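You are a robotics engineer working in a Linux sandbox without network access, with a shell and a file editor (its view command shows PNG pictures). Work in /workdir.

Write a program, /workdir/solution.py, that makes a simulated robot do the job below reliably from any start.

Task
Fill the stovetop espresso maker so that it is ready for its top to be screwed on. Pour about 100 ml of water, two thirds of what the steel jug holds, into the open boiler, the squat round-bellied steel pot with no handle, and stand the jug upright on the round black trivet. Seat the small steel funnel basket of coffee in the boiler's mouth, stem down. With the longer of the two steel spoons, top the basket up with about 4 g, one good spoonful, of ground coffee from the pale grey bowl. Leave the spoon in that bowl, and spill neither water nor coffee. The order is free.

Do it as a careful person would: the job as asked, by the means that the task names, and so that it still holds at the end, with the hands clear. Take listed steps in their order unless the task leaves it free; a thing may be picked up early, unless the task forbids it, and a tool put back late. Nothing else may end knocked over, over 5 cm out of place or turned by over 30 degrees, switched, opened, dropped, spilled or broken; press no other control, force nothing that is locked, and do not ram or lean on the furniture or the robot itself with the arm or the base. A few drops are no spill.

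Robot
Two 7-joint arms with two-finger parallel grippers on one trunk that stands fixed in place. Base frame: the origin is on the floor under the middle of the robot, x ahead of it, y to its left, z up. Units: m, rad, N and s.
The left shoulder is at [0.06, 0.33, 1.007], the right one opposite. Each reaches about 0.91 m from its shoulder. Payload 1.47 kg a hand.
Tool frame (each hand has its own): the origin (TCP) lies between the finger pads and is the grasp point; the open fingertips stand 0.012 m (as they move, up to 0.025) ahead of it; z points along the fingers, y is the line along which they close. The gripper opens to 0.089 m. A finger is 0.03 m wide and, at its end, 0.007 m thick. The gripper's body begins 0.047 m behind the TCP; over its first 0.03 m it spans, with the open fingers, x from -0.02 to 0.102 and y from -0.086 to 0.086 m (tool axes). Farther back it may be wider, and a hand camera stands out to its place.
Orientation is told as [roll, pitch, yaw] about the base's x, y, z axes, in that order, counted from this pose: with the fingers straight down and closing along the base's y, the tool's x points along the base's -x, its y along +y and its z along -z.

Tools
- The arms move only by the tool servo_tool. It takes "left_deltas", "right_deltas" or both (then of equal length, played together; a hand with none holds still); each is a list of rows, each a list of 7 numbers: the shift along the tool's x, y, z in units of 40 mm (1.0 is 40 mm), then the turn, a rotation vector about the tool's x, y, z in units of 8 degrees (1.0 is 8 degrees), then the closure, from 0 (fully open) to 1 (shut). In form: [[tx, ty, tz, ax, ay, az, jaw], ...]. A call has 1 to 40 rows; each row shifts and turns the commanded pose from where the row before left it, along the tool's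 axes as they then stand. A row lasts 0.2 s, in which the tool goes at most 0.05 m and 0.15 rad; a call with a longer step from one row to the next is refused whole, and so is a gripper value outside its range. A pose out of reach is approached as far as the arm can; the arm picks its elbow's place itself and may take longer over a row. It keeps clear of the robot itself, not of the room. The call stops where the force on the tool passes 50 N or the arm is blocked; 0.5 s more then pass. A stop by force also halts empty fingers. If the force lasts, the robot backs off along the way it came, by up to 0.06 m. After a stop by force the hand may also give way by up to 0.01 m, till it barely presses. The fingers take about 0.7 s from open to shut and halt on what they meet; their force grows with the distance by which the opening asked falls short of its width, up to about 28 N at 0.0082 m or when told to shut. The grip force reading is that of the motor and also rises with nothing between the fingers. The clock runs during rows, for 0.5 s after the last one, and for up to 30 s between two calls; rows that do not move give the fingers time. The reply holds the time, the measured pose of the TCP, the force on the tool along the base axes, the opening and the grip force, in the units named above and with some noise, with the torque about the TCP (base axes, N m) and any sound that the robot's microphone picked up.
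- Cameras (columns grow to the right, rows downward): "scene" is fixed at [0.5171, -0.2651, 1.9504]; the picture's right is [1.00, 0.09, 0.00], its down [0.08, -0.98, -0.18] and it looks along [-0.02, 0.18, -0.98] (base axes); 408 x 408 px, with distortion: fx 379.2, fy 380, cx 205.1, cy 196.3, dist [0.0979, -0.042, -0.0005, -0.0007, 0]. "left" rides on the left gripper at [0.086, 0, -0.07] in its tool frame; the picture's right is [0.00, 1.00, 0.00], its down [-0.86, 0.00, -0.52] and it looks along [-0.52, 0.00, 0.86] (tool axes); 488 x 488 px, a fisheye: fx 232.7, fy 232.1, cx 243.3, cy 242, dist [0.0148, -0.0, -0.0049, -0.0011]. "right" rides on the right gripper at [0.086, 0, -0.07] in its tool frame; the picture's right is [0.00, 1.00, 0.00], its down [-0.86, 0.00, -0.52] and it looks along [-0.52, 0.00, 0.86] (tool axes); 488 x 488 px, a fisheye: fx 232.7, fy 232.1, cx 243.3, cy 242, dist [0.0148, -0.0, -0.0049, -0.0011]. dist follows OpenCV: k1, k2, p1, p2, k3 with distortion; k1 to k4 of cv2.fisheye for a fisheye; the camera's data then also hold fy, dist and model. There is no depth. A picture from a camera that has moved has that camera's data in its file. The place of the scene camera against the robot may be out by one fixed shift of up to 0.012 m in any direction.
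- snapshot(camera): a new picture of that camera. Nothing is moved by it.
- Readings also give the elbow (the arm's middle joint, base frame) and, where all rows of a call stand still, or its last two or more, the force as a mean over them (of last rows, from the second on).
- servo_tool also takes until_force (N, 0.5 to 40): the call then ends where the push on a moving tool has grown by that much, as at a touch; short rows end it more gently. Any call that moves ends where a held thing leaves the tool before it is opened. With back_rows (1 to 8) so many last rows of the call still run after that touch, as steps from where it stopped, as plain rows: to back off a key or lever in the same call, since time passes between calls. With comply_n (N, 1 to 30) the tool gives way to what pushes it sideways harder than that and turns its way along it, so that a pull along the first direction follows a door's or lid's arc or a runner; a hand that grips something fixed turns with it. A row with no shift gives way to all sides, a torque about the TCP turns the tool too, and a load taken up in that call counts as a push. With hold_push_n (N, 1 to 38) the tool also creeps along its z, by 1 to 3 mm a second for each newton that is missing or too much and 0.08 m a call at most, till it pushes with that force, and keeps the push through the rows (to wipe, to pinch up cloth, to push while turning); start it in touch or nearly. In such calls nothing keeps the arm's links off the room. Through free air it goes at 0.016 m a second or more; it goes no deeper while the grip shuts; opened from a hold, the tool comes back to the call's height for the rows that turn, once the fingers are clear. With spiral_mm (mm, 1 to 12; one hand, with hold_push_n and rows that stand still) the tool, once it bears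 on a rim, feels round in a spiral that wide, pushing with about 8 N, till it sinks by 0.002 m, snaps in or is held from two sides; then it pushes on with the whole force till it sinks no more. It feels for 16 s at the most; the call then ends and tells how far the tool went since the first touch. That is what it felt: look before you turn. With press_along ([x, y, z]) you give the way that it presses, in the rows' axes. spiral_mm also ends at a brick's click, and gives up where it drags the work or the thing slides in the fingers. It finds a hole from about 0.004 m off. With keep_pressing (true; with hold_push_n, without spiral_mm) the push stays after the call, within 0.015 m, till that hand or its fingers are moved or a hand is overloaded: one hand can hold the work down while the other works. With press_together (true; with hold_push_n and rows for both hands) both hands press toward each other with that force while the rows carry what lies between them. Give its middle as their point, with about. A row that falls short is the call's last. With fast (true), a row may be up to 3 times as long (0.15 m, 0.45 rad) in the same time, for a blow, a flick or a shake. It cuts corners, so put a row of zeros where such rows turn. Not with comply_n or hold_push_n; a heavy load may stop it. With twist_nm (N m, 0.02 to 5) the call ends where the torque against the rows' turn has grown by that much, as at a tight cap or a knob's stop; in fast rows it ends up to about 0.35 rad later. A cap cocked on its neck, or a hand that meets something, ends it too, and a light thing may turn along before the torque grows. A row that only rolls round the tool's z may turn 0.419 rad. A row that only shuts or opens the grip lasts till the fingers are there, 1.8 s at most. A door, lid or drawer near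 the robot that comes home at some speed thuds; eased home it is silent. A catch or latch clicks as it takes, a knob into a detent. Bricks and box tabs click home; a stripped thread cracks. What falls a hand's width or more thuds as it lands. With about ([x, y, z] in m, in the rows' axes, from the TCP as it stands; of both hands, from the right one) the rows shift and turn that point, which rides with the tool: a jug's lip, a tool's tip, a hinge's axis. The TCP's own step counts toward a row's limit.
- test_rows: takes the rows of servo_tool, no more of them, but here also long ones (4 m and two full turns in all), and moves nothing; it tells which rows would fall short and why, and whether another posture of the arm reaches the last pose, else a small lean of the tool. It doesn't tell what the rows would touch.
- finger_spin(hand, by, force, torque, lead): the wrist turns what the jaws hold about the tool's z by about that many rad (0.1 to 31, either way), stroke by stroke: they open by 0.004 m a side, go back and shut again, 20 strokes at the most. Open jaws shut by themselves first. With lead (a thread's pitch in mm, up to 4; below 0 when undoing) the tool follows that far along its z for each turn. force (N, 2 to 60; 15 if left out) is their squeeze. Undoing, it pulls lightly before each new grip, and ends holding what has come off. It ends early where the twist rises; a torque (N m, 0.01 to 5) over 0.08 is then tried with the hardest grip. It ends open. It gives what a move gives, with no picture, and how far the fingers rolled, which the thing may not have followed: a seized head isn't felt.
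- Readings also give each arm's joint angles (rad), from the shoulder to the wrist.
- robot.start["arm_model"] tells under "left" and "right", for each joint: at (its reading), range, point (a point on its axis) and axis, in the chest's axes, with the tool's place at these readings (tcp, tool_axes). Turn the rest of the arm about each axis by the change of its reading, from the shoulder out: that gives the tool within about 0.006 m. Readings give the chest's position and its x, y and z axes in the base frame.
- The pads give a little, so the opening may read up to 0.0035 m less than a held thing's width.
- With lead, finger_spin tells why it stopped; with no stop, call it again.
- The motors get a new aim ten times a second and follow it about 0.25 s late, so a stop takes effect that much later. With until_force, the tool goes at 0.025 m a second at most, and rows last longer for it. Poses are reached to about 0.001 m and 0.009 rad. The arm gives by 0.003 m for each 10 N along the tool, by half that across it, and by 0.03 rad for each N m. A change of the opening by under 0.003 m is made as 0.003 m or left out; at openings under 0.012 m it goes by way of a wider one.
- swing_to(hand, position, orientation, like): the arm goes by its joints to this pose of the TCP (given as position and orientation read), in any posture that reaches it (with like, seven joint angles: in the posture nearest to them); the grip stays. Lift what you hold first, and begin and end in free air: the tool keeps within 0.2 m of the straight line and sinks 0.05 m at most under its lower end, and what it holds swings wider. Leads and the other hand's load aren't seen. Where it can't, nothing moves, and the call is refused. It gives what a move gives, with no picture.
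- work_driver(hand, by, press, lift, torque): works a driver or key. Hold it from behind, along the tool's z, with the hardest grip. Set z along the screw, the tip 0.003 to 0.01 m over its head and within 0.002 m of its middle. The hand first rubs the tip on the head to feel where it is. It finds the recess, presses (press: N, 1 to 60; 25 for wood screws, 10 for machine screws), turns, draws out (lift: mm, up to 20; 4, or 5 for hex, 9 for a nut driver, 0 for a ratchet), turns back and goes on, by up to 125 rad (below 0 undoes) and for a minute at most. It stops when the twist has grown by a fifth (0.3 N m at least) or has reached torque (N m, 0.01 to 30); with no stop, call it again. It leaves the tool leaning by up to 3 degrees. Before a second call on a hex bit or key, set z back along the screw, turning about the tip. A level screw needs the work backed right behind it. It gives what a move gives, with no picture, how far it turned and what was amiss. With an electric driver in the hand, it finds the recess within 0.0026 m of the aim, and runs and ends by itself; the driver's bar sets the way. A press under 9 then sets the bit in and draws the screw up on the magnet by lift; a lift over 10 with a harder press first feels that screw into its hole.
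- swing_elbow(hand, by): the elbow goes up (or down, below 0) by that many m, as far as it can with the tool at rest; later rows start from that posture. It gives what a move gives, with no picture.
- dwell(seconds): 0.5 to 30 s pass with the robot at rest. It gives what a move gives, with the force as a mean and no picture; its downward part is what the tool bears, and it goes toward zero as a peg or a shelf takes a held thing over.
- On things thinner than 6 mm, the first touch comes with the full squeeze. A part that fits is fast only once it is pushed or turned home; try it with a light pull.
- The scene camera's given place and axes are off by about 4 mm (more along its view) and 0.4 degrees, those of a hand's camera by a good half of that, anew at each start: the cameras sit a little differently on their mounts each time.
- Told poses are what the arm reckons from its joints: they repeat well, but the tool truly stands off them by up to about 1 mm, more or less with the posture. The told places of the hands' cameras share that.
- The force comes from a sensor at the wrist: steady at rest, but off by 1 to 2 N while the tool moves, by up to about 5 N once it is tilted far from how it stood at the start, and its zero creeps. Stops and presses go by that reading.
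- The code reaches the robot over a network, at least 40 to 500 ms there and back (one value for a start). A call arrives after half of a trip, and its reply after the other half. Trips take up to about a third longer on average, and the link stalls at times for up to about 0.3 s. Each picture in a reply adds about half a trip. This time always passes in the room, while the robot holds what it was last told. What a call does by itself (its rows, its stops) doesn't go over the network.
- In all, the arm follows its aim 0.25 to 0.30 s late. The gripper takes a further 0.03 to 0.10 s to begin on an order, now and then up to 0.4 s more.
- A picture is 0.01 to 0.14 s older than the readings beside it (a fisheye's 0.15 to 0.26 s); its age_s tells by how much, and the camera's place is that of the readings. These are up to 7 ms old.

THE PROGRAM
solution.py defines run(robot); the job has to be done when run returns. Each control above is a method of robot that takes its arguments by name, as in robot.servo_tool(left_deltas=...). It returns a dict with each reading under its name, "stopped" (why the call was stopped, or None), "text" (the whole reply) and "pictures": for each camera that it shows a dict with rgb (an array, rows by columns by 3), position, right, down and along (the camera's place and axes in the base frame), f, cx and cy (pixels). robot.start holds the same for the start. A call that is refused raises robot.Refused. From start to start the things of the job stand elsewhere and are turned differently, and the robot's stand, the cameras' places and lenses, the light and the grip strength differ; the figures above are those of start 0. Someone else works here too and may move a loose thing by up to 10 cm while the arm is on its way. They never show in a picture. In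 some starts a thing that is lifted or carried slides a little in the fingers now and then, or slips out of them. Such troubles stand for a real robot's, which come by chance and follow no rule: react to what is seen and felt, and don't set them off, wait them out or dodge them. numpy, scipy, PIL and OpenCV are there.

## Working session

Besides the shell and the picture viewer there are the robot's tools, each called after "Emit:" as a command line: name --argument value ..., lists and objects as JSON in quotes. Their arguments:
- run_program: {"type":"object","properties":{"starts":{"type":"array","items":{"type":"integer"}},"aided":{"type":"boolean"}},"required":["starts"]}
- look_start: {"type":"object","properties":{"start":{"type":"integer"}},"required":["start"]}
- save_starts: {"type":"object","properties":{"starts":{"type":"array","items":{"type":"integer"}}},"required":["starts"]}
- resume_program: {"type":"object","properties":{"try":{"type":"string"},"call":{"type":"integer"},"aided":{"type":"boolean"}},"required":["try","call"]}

Start 0 reads:
time: 0.0
left_position: [0.3642, 0.1424, 1.2274]
left_orientation: [0.0, 0.002, -0.001]
left_contact_force: [0.0, 0.0, 0.0]
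left_moment: [0.0, 0.0, 0.0]
left_finger_gap: 0.0887
left_finger_force: 0.0
left_joint angles: [0.663, -0.264, -0.084, 1.546, -0.023, 1.859, -2.567]
left_elbow: [0.0431, 0.3488, 1.3039]
right_position: [0.3067, -0.0926, 1.2981]
right_orientation: [-0.002, 0.0, 0.0]
right_contact_force: [0.0, 0.0, 0.0]
right_moment: [0.0, 0.0, 0.0]
right_finger_gap: 0.0887
right_finger_force: 0.0
right_joint angles: [0.607, -0.143, 0.131, 1.182, 0.021, 2.103, -2.396]
right_elbow: [0.064, -0.3192, 1.304]
chest position: [0.0, -0.0, 1.0071]
chest axes: [[1.0, -0.0002, 0.0], [0.0002, 1.0, 0.0], [0.0, 0.0, 1.0]]
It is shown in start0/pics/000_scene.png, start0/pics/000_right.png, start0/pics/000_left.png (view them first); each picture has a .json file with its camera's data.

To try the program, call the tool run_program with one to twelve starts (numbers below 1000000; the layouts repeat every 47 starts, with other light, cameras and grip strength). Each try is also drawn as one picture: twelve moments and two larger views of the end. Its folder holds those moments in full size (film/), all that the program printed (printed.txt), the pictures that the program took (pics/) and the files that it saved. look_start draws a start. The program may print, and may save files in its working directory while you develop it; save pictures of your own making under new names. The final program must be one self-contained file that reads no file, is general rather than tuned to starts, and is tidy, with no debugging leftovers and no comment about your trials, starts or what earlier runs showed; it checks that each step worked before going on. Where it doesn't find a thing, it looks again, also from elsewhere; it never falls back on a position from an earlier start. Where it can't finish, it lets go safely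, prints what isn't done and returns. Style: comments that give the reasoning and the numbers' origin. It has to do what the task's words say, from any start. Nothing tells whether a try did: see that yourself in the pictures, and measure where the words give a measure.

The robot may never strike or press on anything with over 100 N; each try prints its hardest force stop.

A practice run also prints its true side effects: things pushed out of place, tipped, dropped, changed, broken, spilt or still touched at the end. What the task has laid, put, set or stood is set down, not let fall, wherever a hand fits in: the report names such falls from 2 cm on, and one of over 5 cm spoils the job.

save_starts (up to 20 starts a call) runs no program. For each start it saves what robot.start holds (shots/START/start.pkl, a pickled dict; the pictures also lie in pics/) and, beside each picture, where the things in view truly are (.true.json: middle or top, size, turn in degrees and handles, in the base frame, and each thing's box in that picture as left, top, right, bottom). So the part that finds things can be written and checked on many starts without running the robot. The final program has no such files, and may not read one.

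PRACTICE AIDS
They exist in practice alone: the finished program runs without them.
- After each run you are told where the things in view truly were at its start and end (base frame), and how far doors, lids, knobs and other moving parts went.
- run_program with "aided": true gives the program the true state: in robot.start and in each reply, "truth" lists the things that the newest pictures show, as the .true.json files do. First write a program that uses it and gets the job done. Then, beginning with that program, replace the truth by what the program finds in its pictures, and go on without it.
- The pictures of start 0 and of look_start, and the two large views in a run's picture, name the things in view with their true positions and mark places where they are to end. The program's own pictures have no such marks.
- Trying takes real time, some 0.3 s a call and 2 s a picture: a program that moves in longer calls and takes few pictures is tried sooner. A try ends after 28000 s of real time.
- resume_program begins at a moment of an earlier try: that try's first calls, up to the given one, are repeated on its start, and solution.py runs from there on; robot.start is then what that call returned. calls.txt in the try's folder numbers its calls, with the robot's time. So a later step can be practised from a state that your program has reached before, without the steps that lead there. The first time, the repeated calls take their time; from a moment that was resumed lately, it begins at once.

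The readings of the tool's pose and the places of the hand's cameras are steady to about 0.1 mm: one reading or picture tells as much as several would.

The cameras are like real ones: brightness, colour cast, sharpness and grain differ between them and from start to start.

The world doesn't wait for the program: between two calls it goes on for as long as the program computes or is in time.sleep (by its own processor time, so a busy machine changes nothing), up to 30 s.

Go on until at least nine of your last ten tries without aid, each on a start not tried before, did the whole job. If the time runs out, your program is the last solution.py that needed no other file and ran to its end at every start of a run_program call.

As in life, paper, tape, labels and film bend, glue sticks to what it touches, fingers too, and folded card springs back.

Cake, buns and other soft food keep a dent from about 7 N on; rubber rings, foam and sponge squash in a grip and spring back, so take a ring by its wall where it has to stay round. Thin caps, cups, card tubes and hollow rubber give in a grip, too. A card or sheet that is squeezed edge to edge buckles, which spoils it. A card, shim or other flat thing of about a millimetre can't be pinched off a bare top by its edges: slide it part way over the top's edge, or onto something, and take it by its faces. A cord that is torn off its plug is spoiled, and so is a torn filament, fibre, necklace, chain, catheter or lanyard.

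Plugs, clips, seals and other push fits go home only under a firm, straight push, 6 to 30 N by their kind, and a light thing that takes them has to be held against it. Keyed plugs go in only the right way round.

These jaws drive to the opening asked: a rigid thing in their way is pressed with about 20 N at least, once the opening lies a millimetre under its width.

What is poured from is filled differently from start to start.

```bash
cd /workdir; ls -laR . | head -50; cat start0/pics/*.json; nproc; free -g; python3 -c "import cv2, scipy, numpy, sys; print(cv2.__version__, scipy.__version__, numpy.__version__, sys.version)"; pip list 2>/dev/null
```

```text
.:
total 16
drwxr-xr-x  4 agent agent 4096 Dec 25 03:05 .
drwxr-xr-x 22 root  root  4096 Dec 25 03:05 ..
drwxr-xr-x  2 agent agent 4096 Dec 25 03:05 pics
drwxr-xr-x  3 agent agent 4096 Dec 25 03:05 start0

./pics:
total 8
drwxr-xr-x 2 agent agent 4096 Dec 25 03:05 .
drwxr-xr-x 4 agent agent 4096 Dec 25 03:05 ..

./start0:
total 12
drwxr-xr-x 3 agent agent 4096 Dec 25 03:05 .
drwxr-xr-x 4 agent agent 4096 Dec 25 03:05 ..
drwxr-xr-x 2 agent agent 4096 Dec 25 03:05 pics

./start0/pics:
total 984
drwxr-xr-x 2 agent agent   4096 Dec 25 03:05 .
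drwxr-xr-x 3 agent agent   4096 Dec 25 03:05 ..
-rw-r--r-- 1 agent agent    272 Jan  1  1970 000_left.json
-rw-r--r-- 1 agent agent 312848 Jan  1  1970 000_left.png
-rw-r--r-- 1 agent agent    273 Jan  1  1970 000_right.json
-rw-r--r-- 1 agent agent 379512 Jan  1  1970 000_right.png
-rw-r--r-- 1 agent agent    275 Jan  1  1970 000_scene.json
-rw-r--r-- 1 agent agent 290655 Jan  1  1970 000_scene.png
{"position": [0.2782, 0.1422, 1.2983], "right": [0.0032, 1.0, -0.0013], "down": [0.8569, -0.0021, 0.5154], "along": [0.5154, -0.0027, -0.8569], "f": 232.7, "cx": 243.3, "cy": 242.0, "fy": 232.1, "dist": [0.0148, -0.0, -0.0049, -0.0011], "model": "fisheye", "age_s": 0.195}{"position": [0.2205, -0.0924, 1.3687], "right": [0.0019, 1.0, -0.0026], "down": [0.8557, -0.0003, 0.5175], "along": [0.5175, -0.0032, -0.8557], "f": 232.7, "cx": 243.3, "cy": 242.0, "fy": 232.1, "dist": [0.0148, -0.0, -0.0049, -0.0011], "model": "fisheye", "age_s": 0.232}{"position": [0.5171, -0.2651, 1.9504], "right": [0.9964, 0.085, 0.0], "down": [0.0836, -0.9795, -0.1834], "along": [-0.0156, 0.1827, -0.983], "f": 379.2, "cx": 205.1, "cy": 196.3, "fy": 380.0, "dist": [0.0979, -0.042, -0.0005, -0.0007, 0], "model": "radial", "age_s": 0.099}2
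               total        used        free      shared  buff/cache   available
Mem:               3           0           3           0           0           3
Swap:              0           0           0
4.12.0 1.16.1 2.3.5 3.13.15 (main, Aug  5 2026, 12:25:43) [GCC 15.3.0]
```

View /workdir/start0/pics/000_scene.png

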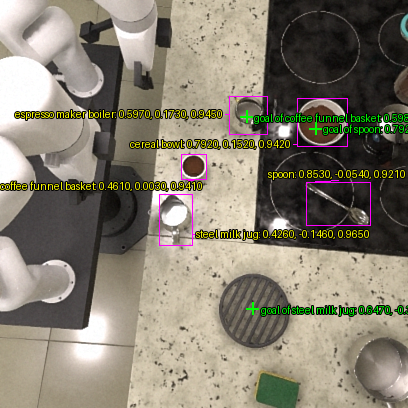

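View /workdir/start0/pics/000_right.png

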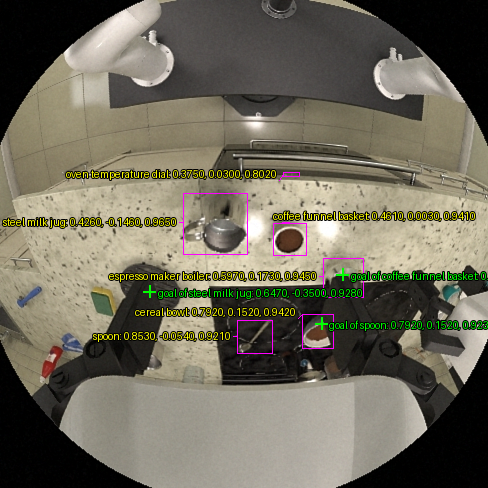

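View /workdir/start0/pics/000_left.png

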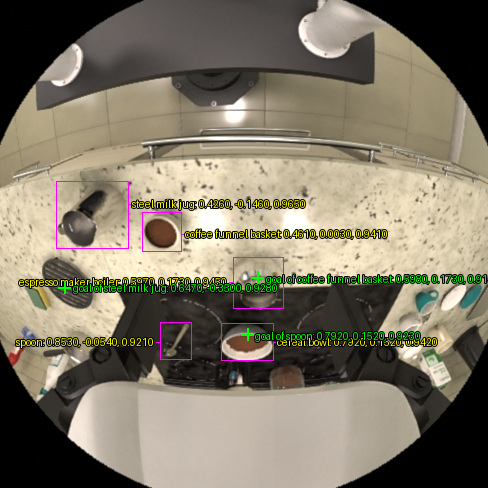

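Emit:
save_starts --starts '[0,1,2,3,4,5,6,7,8,9,10,11,12,13,14,15,16,17,18,19]'

```text
shots/0: start.pkl, pics/000_scene.true.json, pics/000_right.true.json, pics/000_left.true.json
shots/1: start.pkl, pics/000_scene.true.json, pics/000_right.true.json, pics/000_left.true.json
shots/2: start.pkl, pics/000_scene.true.json, pics/000_right.true.json, pics/000_left.true.json
shots/3: start.pkl, pics/000_scene.true.json, pics/000_right.true.json, pics/000_left.true.json
shots/4: start.pkl, pics/000_scene.true.json, pics/000_right.true.json, pics/000_left.true.json
shots/5: start.pkl, pics/000_scene.true.json, pics/000_right.true.json, pics/000_left.true.json
shots/6: start.pkl, pics/000_scene.true.json, pics/000_right.true.json, pics/000_left.true.json
shots/7: start.pkl, pics/000_scene.true.json, pics/000_right.true.json, pics/000_left.true.json
shots/8: start.pkl, pics/000_scene.true.json, pics/000_right.true.json, pics/000_left.true.json
shots/9: start.pkl, pics/000_scene.true.json, pics/000_right.true.json, pics/000_left.true.json
shots/10: start.pkl, pics/000_scene.true.json, pics/000_right.true.json, pics/000_left.true.json
start 11: the simulator could not run this start; take another
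shots/12: start.pkl, pics/000_scene.true.json, pics/000_right.true.json, pics/000_left.true.json
shots/13: start.pkl, pics/000_scene.true.json, pics/000_right.true.json, pics/000_left.true.json
shots/14: start.pkl, pics/000_scene.true.json, pics/000_right.true.json, pics/000_left.true.json
shots/15: start.pkl, pics/000_scene.true.json, pics/000_right.true.json, pics/000_left.true.json
shots/16: start.pkl, pics/000_scene.true.json, pics/000_right.true.json, pics/000_left.true.json
shots/17: start.pkl, pics/000_scene.true.json, pics/000_right.true.json, pics/000_left.true.json
shots/18: start.pkl, pics/000_scene.true.json, pics/000_right.true.json, pics/000_left.true.json
shots/19: start.pkl, pics/000_scene.true.json, pics/000_right.true.json, pics/000_left.true.json
```

```bash
cd /workdir; ls -R shots/0; cat shots/0/pics/000_scene.true.json; echo; cat shots/0/pics/000_right.true.json; echo; python3 -c "
import pickle
d=pickle.load(open('shots/0/start.pkl','rb'))
for k,v in d.items():
    if k=='pictures':
        for c,p in v.items():
            print(c,{kk:(vv if kk!='rgb' else vv.shape) for kk,vv in p.items()})
    else: print(k,':',v)
"
```

```text
shots/0:
pics
start.pkl

shots/0/pics:
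000_left.json
000_left.png
000_left.true.json
000_right.json
000_right.png
000_right.true.json
000_scene.json
000_scene.png
000_scene.true.json
{"time_s": 0.0, "things": [{"name": "steel milk jug", "centre": [0.426, -0.146, 0.965], "size": [0.125, 0.086, 0.11], "yaw": -81.0, "tilt": 0, "foot_top_z": [0.91, 1.02], "handles": [[0.436, -0.206, 0.98]], "box": [159, 194, 192, 245]}, {"name": "espresso maker boiler", "centre": [0.597, 0.173, 0.945], "size": [0.104, 0.102, 0.068], "yaw": -92.0, "tilt": 1, "foot_top_z": [0.91, 0.98], "box": [229, 96, 267, 134]}, {"name": "trivet", "top": [0.647, -0.35, 0.928], "size": [0.122, 0.122], "yaw": -114.0}, {"name": "coffee funnel basket", "centre": [0.461, 0.003, 0.941], "size": [0.068, 0.068, 0.063], "yaw": -103.0, "tilt": 0, "foot_top_z": [0.91, 0.973], "box": [181, 154, 206, 179]}, {"name": "moka pot", "top": [0.598, 0.173, 0.915], "size": [0.071, 0.071], "yaw": -92.0}, {"name": "spoon", "centre": [0.853, -0.054, 0.921], "size": [0.189, 0.039, 0.018], "yaw": -31.0, "tilt": 0, "foot_top_z": [0.912, 0.93], "handles": [[0.83, -0.041, 0.92]], "box": [306, 182, 370, 225]}, {"name": "cereal bowl", "centre": [0.792, 0.152, 0.942], "size": [0.13, 0.128, 0.06], "yaw": 68.0, "tilt": 0, "foot_top_z": [0.912, 0.972], "box": [297, 98, 347, 146]}, {"name": "oven temperature dial", "centre": [0.375, 0.03, 0.802], "handles": [[0.372, 0.03, 0.802]], "moves": "turns", "axis": [1.0, 0.0, 0.0], "pivot": [0.386, 0.03, 0.802], "now": 0.0, "shut_open": [0.0, 260.0]}]}
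{"time_s": 0.0, "things": [{"name": "steel milk jug", "centre": [0.426, -0.146, 0.965], "size": [0.125, 0.086, 0.11], "yaw": -81.0, "tilt": 0, "foot_top_z": [0.91, 1.02], "handles": [[0.436, -0.206, 0.98]], "box": [183, 193, 247, 254]}, {"name": "espresso maker boiler", "centre": [0.597, 0.173, 0.945], "size": [0.104, 0.102, 0.068], "yaw": -92.0, "tilt": 1, "foot_top_z": [0.91, 0.98], "box": [323, 258, 363, 297]}, {"name": "trivet", "top": [0.647, -0.35, 0.928], "size": [0.122, 0.122], "yaw": -114.0}, {"name": "coffee funnel basket", "centre": [0.461, 0.003, 0.941], "size": [0.068, 0.068, 0.063], "yaw": -103.0, "tilt": 0, "foot_top_z": [0.91, 0.973], "box": [273, 223, 306, 255]}, {"name": "moka pot", "top": [0.598, 0.173, 0.915], "size": [0.071, 0.071], "yaw": -92.0}, {"name": "spoon", "centre": [0.853, -0.054, 0.921], "size": [0.189, 0.039, 0.018], "yaw": -31.0, "tilt": 0, "foot_top_z": [0.912, 0.93], "handles": [[0.83, -0.041, 0.92]], "box": [237, 320, 272, 353]}, {"name": "cereal bowl", "centre": [0.792, 0.152, 0.942], "size": [0.13, 0.128, 0.06], "yaw": 68.0, "tilt": 0, "foot_top_z": [0.912, 0.972], "box": [302, 314, 333, 348]}, {"name": "oven temperature dial", "centre": [0.375, 0.03, 0.802], "handles": [[0.372, 0.03, 0.802]], "moves": "turns", "axis": [1.0, 0.0, 0.0], "pivot": [0.386, 0.03, 0.802], "now": 0.0, "shut_open": [0.0, 260.0], "box": [283, 172, 299, 176]}]}
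stopped : None
text : time: 0.0
left_position: [0.3642, 0.1424, 1.2274]
left_orientation: [0.0, 0.002, -0.001]
left_contact_force: [0.0, 0.0, 0.0]
left_moment: [0.0, 0.0, 0.0]
left_finger_gap: 0.0887
left_finger_force: 0.0
left_joint angles: [0.663, -0.264, -0.084, 1.546, -0.023, 1.859, -2.567]
left_elbow: [0.0431, 0.3488, 1.3039]
right_position: [0.3067, -0.0926, 1.2981]
right_orientation: [-0.002, 0.0, 0.0]
right_contact_force: [0.0, 0.0, 0.0]
right_moment: [0.0, 0.0, 0.0]
right_finger_gap: 0.0887
right_finger_force: 0.0
right_joint angles: [0.607, -0.143, 0.131, 1.182, 0.021, 2.103, -2.396]
right_elbow: [0.064, -0.3192, 1.304]
chest position: [0.0, -0.0, 1.0071]
chest axes: [[1.0, -0.0002, 0.0], [0.0002, 1.0, 0.0], [0.0, 0.0, 1.0]]
time : 0.0
left_position : [0.3642, 0.1424, 1.2274]
left_orientation : [0.0, 0.002, -0.001]
left_contact_force : [0.0, 0.0, 0.0]
left_moment : [0.0, 0.0, 0.0]
left_finger_gap : 0.0887
left_finger_force : 0.0
left_joint angles : [0.663, -0.264, -0.084, 1.546, -0.023, 1.859, -2.567]
left_elbow : [0.0431, 0.3488, 1.3039]
right_position : [0.3067, -0.0926, 1.2981]
right_orientation : [-0.002, 0.0, 0.0]
right_contact_force : [0.0, 0.0, 0.0]
right_moment : [0.0, 0.0, 0.0]
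right_finger_gap : 0.0887
right_finger_force : 0.0
right_joint angles : [0.607, -0.143, 0.131, 1.182, 0.021, 2.103, -2.396]
right_elbow : [0.064, -0.3192, 1.304]
chest position : [0.0, -0.0, 1.0071]
chest axes : [[1.0, -0.0002, 0.0], [0.0002, 1.0, 0.0], [0.0, 0.0, 1.0]]
scene {'position': array([ 0.5171, -0.2651,  1.9504]), 'right': array([0.9964, 0.085 , 0.    ]), 'down': array([ 0.0836, -0.9795, -0.1834]), 'along': array([-0.0156,  0.1827, -0.983 ]), 'f': 379.2, 'cx': 205.1, 'cy': 196.3, 'fy': 380.0, 'dist': array([ 0.0979, -0.042 , -0.0005, -0.0007,  0.    ]), 'model': 'radial', 'age_s': 0.099, 'rgb': (408, 408, 3)}
right {'position': array([ 0.2205, -0.0924,  1.3687]), 'right': array([ 0.0019,  1.    , -0.0026]), 'down': array([ 8.557e-01, -3.000e-04,  5.175e-01]), 'along': array([ 0.5175, -0.0032, -0.8557]), 'f': 232.7, 'cx': 243.3, 'cy': 242.0, 'fy': 232.1, 'dist': array([ 0.0148, -0.    , -0.0049, -0.0011]), 'model': 'fisheye', 'age_s': 0.232, 'rgb': (488, 488, 3)}
left {'position': array([0.2782, 0.1422, 1.2983]), 'right': array([ 0.0032,  1.    , -0.0013]), 'down': array([ 0.8569, -0.0021,  0.5154]), 'along': array([ 0.5154, -0.0027, -0.8569]), 'f': 232.7, 'cx': 243.3, 'cy': 242.0, 'fy': 232.1, 'dist': array([ 0.0148, -0.    , -0.0049, -0.0011]), 'model': 'fisheye', 'age_s': 0.195, 'rgb': (488, 488, 3)}
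arm_model : {'left': {'at': [0.66235, -0.26267, -0.08378, 1.54689, -0.02182, 1.8579, -2.56755], 'range': [[-3.05433, 3.05433], [-2.02458, 2.05949], [-3.05433, 3.05433], [-0.05236, 3.15905], [-3.05433, 3.05433], [-1.65806, 3.10669], [-3.05433, 3.05433]], 'point': [[0.06, 0.33, 0.0], [0.06, 0.33, 0.0], [0.0, 0.3768, 0.2829], [0.0425, 0.3492, 0.2965], [0.3009, 0.1838, 0.4674], [0.3009, 0.1838, 0.4674], [0.3645, 0.1425, 0.3703]], 'axis': [[0.0, 0.0, -1.0], [0.615, 0.7885, 0.0], [0.2048, -0.1597, -0.9657], [0.5491, 0.8355, -0.0217], [-0.8051, 0.5219, -0.2818], [0.5441, 0.839, -0.0008], [0.0017, -0.0002, 1.0]], 'slides': [False, False, False, False, False, False, False], 'tcp': [0.3643, 0.1425, 0.2205], 'tool_axes': [[-1.0, 0.0012, 0.0017], [0.0012, 1.0, 0.0002], [-0.0017, 0.0002, -1.0]]}, 'right': {'at': [0.60668, -0.14329, 0.1302, 1.18141, 0.02025, 2.1026, -2.39564], 'range': [[-3.05433, 3.05433], [-2.02458, 2.05949], [-3.05433, 3.05433], [-0.05236, 3.15905], [-3.05433, 3.05433], [-1.65806, 3.10669], [-3.05433, 3.05433]], 'point': [[0.06, -0.33, 0.0], [0.06, -0.33, 0.0], [0.0256, -0.3539, 0.29], [0.0641, -0.3189, 0.2974], [0.2508, -0.1438, 0.5378], [0.2508, -0.1438, 0.5378], [0.3067, -0.0923, 0.4408]], 'axis': [[0.0, 0.0, 1.0], [-0.5702, 0.8215, 0.0], [-0.1174, -0.0815, 0.9897], [-0.6709, 0.7413, -0.0185], [0.6328, 0.5854, 0.5068], [-0.6786, 0.7345, -0.001], [0.0005, -0.001, -1.0]], 'slides': [False, False, False, False, False, False, False], 'tcp': [0.3068, -0.0925, 0.291], 'tool_axes': [[-1.0, 0.0, -0.0005], [0.0, 1.0, -0.001], [0.0005, -0.001, -1.0]]}}
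```

Emit:
save_starts --starts '[20,21,22,23,24,25,26,27,28,29,30,31,32,33,34,35,36,37,38,39]'

```text
shots/20: start.pkl, pics/000_scene.true.json, pics/000_right.true.json, pics/000_left.true.json
shots/21: start.pkl, pics/000_scene.true.json, pics/000_right.true.json, pics/000_left.true.json
shots/22: start.pkl, pics/000_scene.true.json, pics/000_right.true.json, pics/000_left.true.json
shots/23: start.pkl, pics/000_scene.true.json, pics/000_right.true.json, pics/000_left.true.json
shots/24: start.pkl, pics/000_scene.true.json, pics/000_right.true.json, pics/000_left.true.json
shots/25: start.pkl, pics/000_scene.true.json, pics/000_right.true.json, pics/000_left.true.json
shots/26: start.pkl, pics/000_scene.true.json, pics/000_right.true.json, pics/000_left.true.json
shots/27: start.pkl, pics/000_scene.true.json, pics/000_right.true.json, pics/000_left.true.json
shots/28: start.pkl, pics/000_scene.true.json, pics/000_right.true.json, pics/000_left.true.json
shots/29: start.pkl, pics/000_scene.true.json, pics/000_right.true.json, pics/000_left.true.json
shots/30: start.pkl, pics/000_scene.true.json, pics/000_right.true.json, pics/000_left.true.json
shots/31: start.pkl, pics/000_scene.true.json, pics/000_right.true.json, pics/000_left.true.json
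shots/32: start.pkl, pics/000_scene.true.json, pics/000_right.true.json, pics/000_left.true.json
shots/33: start.pkl, pics/000_scene.true.json, pics/000_right.true.json, pics/000_left.true.json
shots/34: start.pkl, pics/000_scene.true.json, pics/000_right.true.json, pics/000_left.true.json
shots/35: start.pkl, pics/000_scene.true.json, pics/000_right.true.json, pics/000_left.true.json
shots/36: start.pkl, pics/000_scene.true.json, pics/000_right.true.json, pics/000_left.true.json
shots/37: start.pkl, pics/000_scene.true.json, pics/000_right.true.json, pics/000_left.true.json
shots/38: start.pkl, pics/000_scene.true.json, pics/000_right.true.json, pics/000_left.true.json
shots/39: start.pkl, pics/000_scene.true.json, pics/000_right.true.json, pics/000_left.true.json
```

```bash
cd /workdir; mkdir -p dev tmp; cat > dev/mont.py <<'E'
import sys, cv2, numpy as np
def montage(files, out, cols, scale=1.0, labels=None):
    ims=[]
    for i,f in enumerate(files):
        im=cv2.imread(f) if isinstance(f,str) else f.copy()
        if im is None: continue
        im=cv2.resize(im,None,fx=scale,fy=scale,interpolation=cv2.INTER_CUBIC)
        if labels: cv2.putText(im,str(labels[i]),(4,18),0,0.6,(0,255,255),2)
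        ims.append(im)
    h=max(i.shape[0] for i in ims); w=max(i.shape[1] for i in ims)
    rows=(len(ims)+cols-1)//cols
    M=np.zeros((rows*h,cols*w,3),np.uint8)
    for k,im in enumerate(ims):
        M[k//cols*h:k//cols*h+im.shape[0],k%cols*w:k%cols*w+im.shape[1]]=im
    cv2.imwrite(out,M)
E
python3 -c "
import sys; sys.path.insert(0,'dev')
from mont import *
s=[0,1,2,3,4,5,6,7,8,9,10,12]
montage([f'shots/{i}/pics/000_scene.png' for i in s],'tmp/m1.png',4,1.2,s)
"
```

```text
(no output)
```

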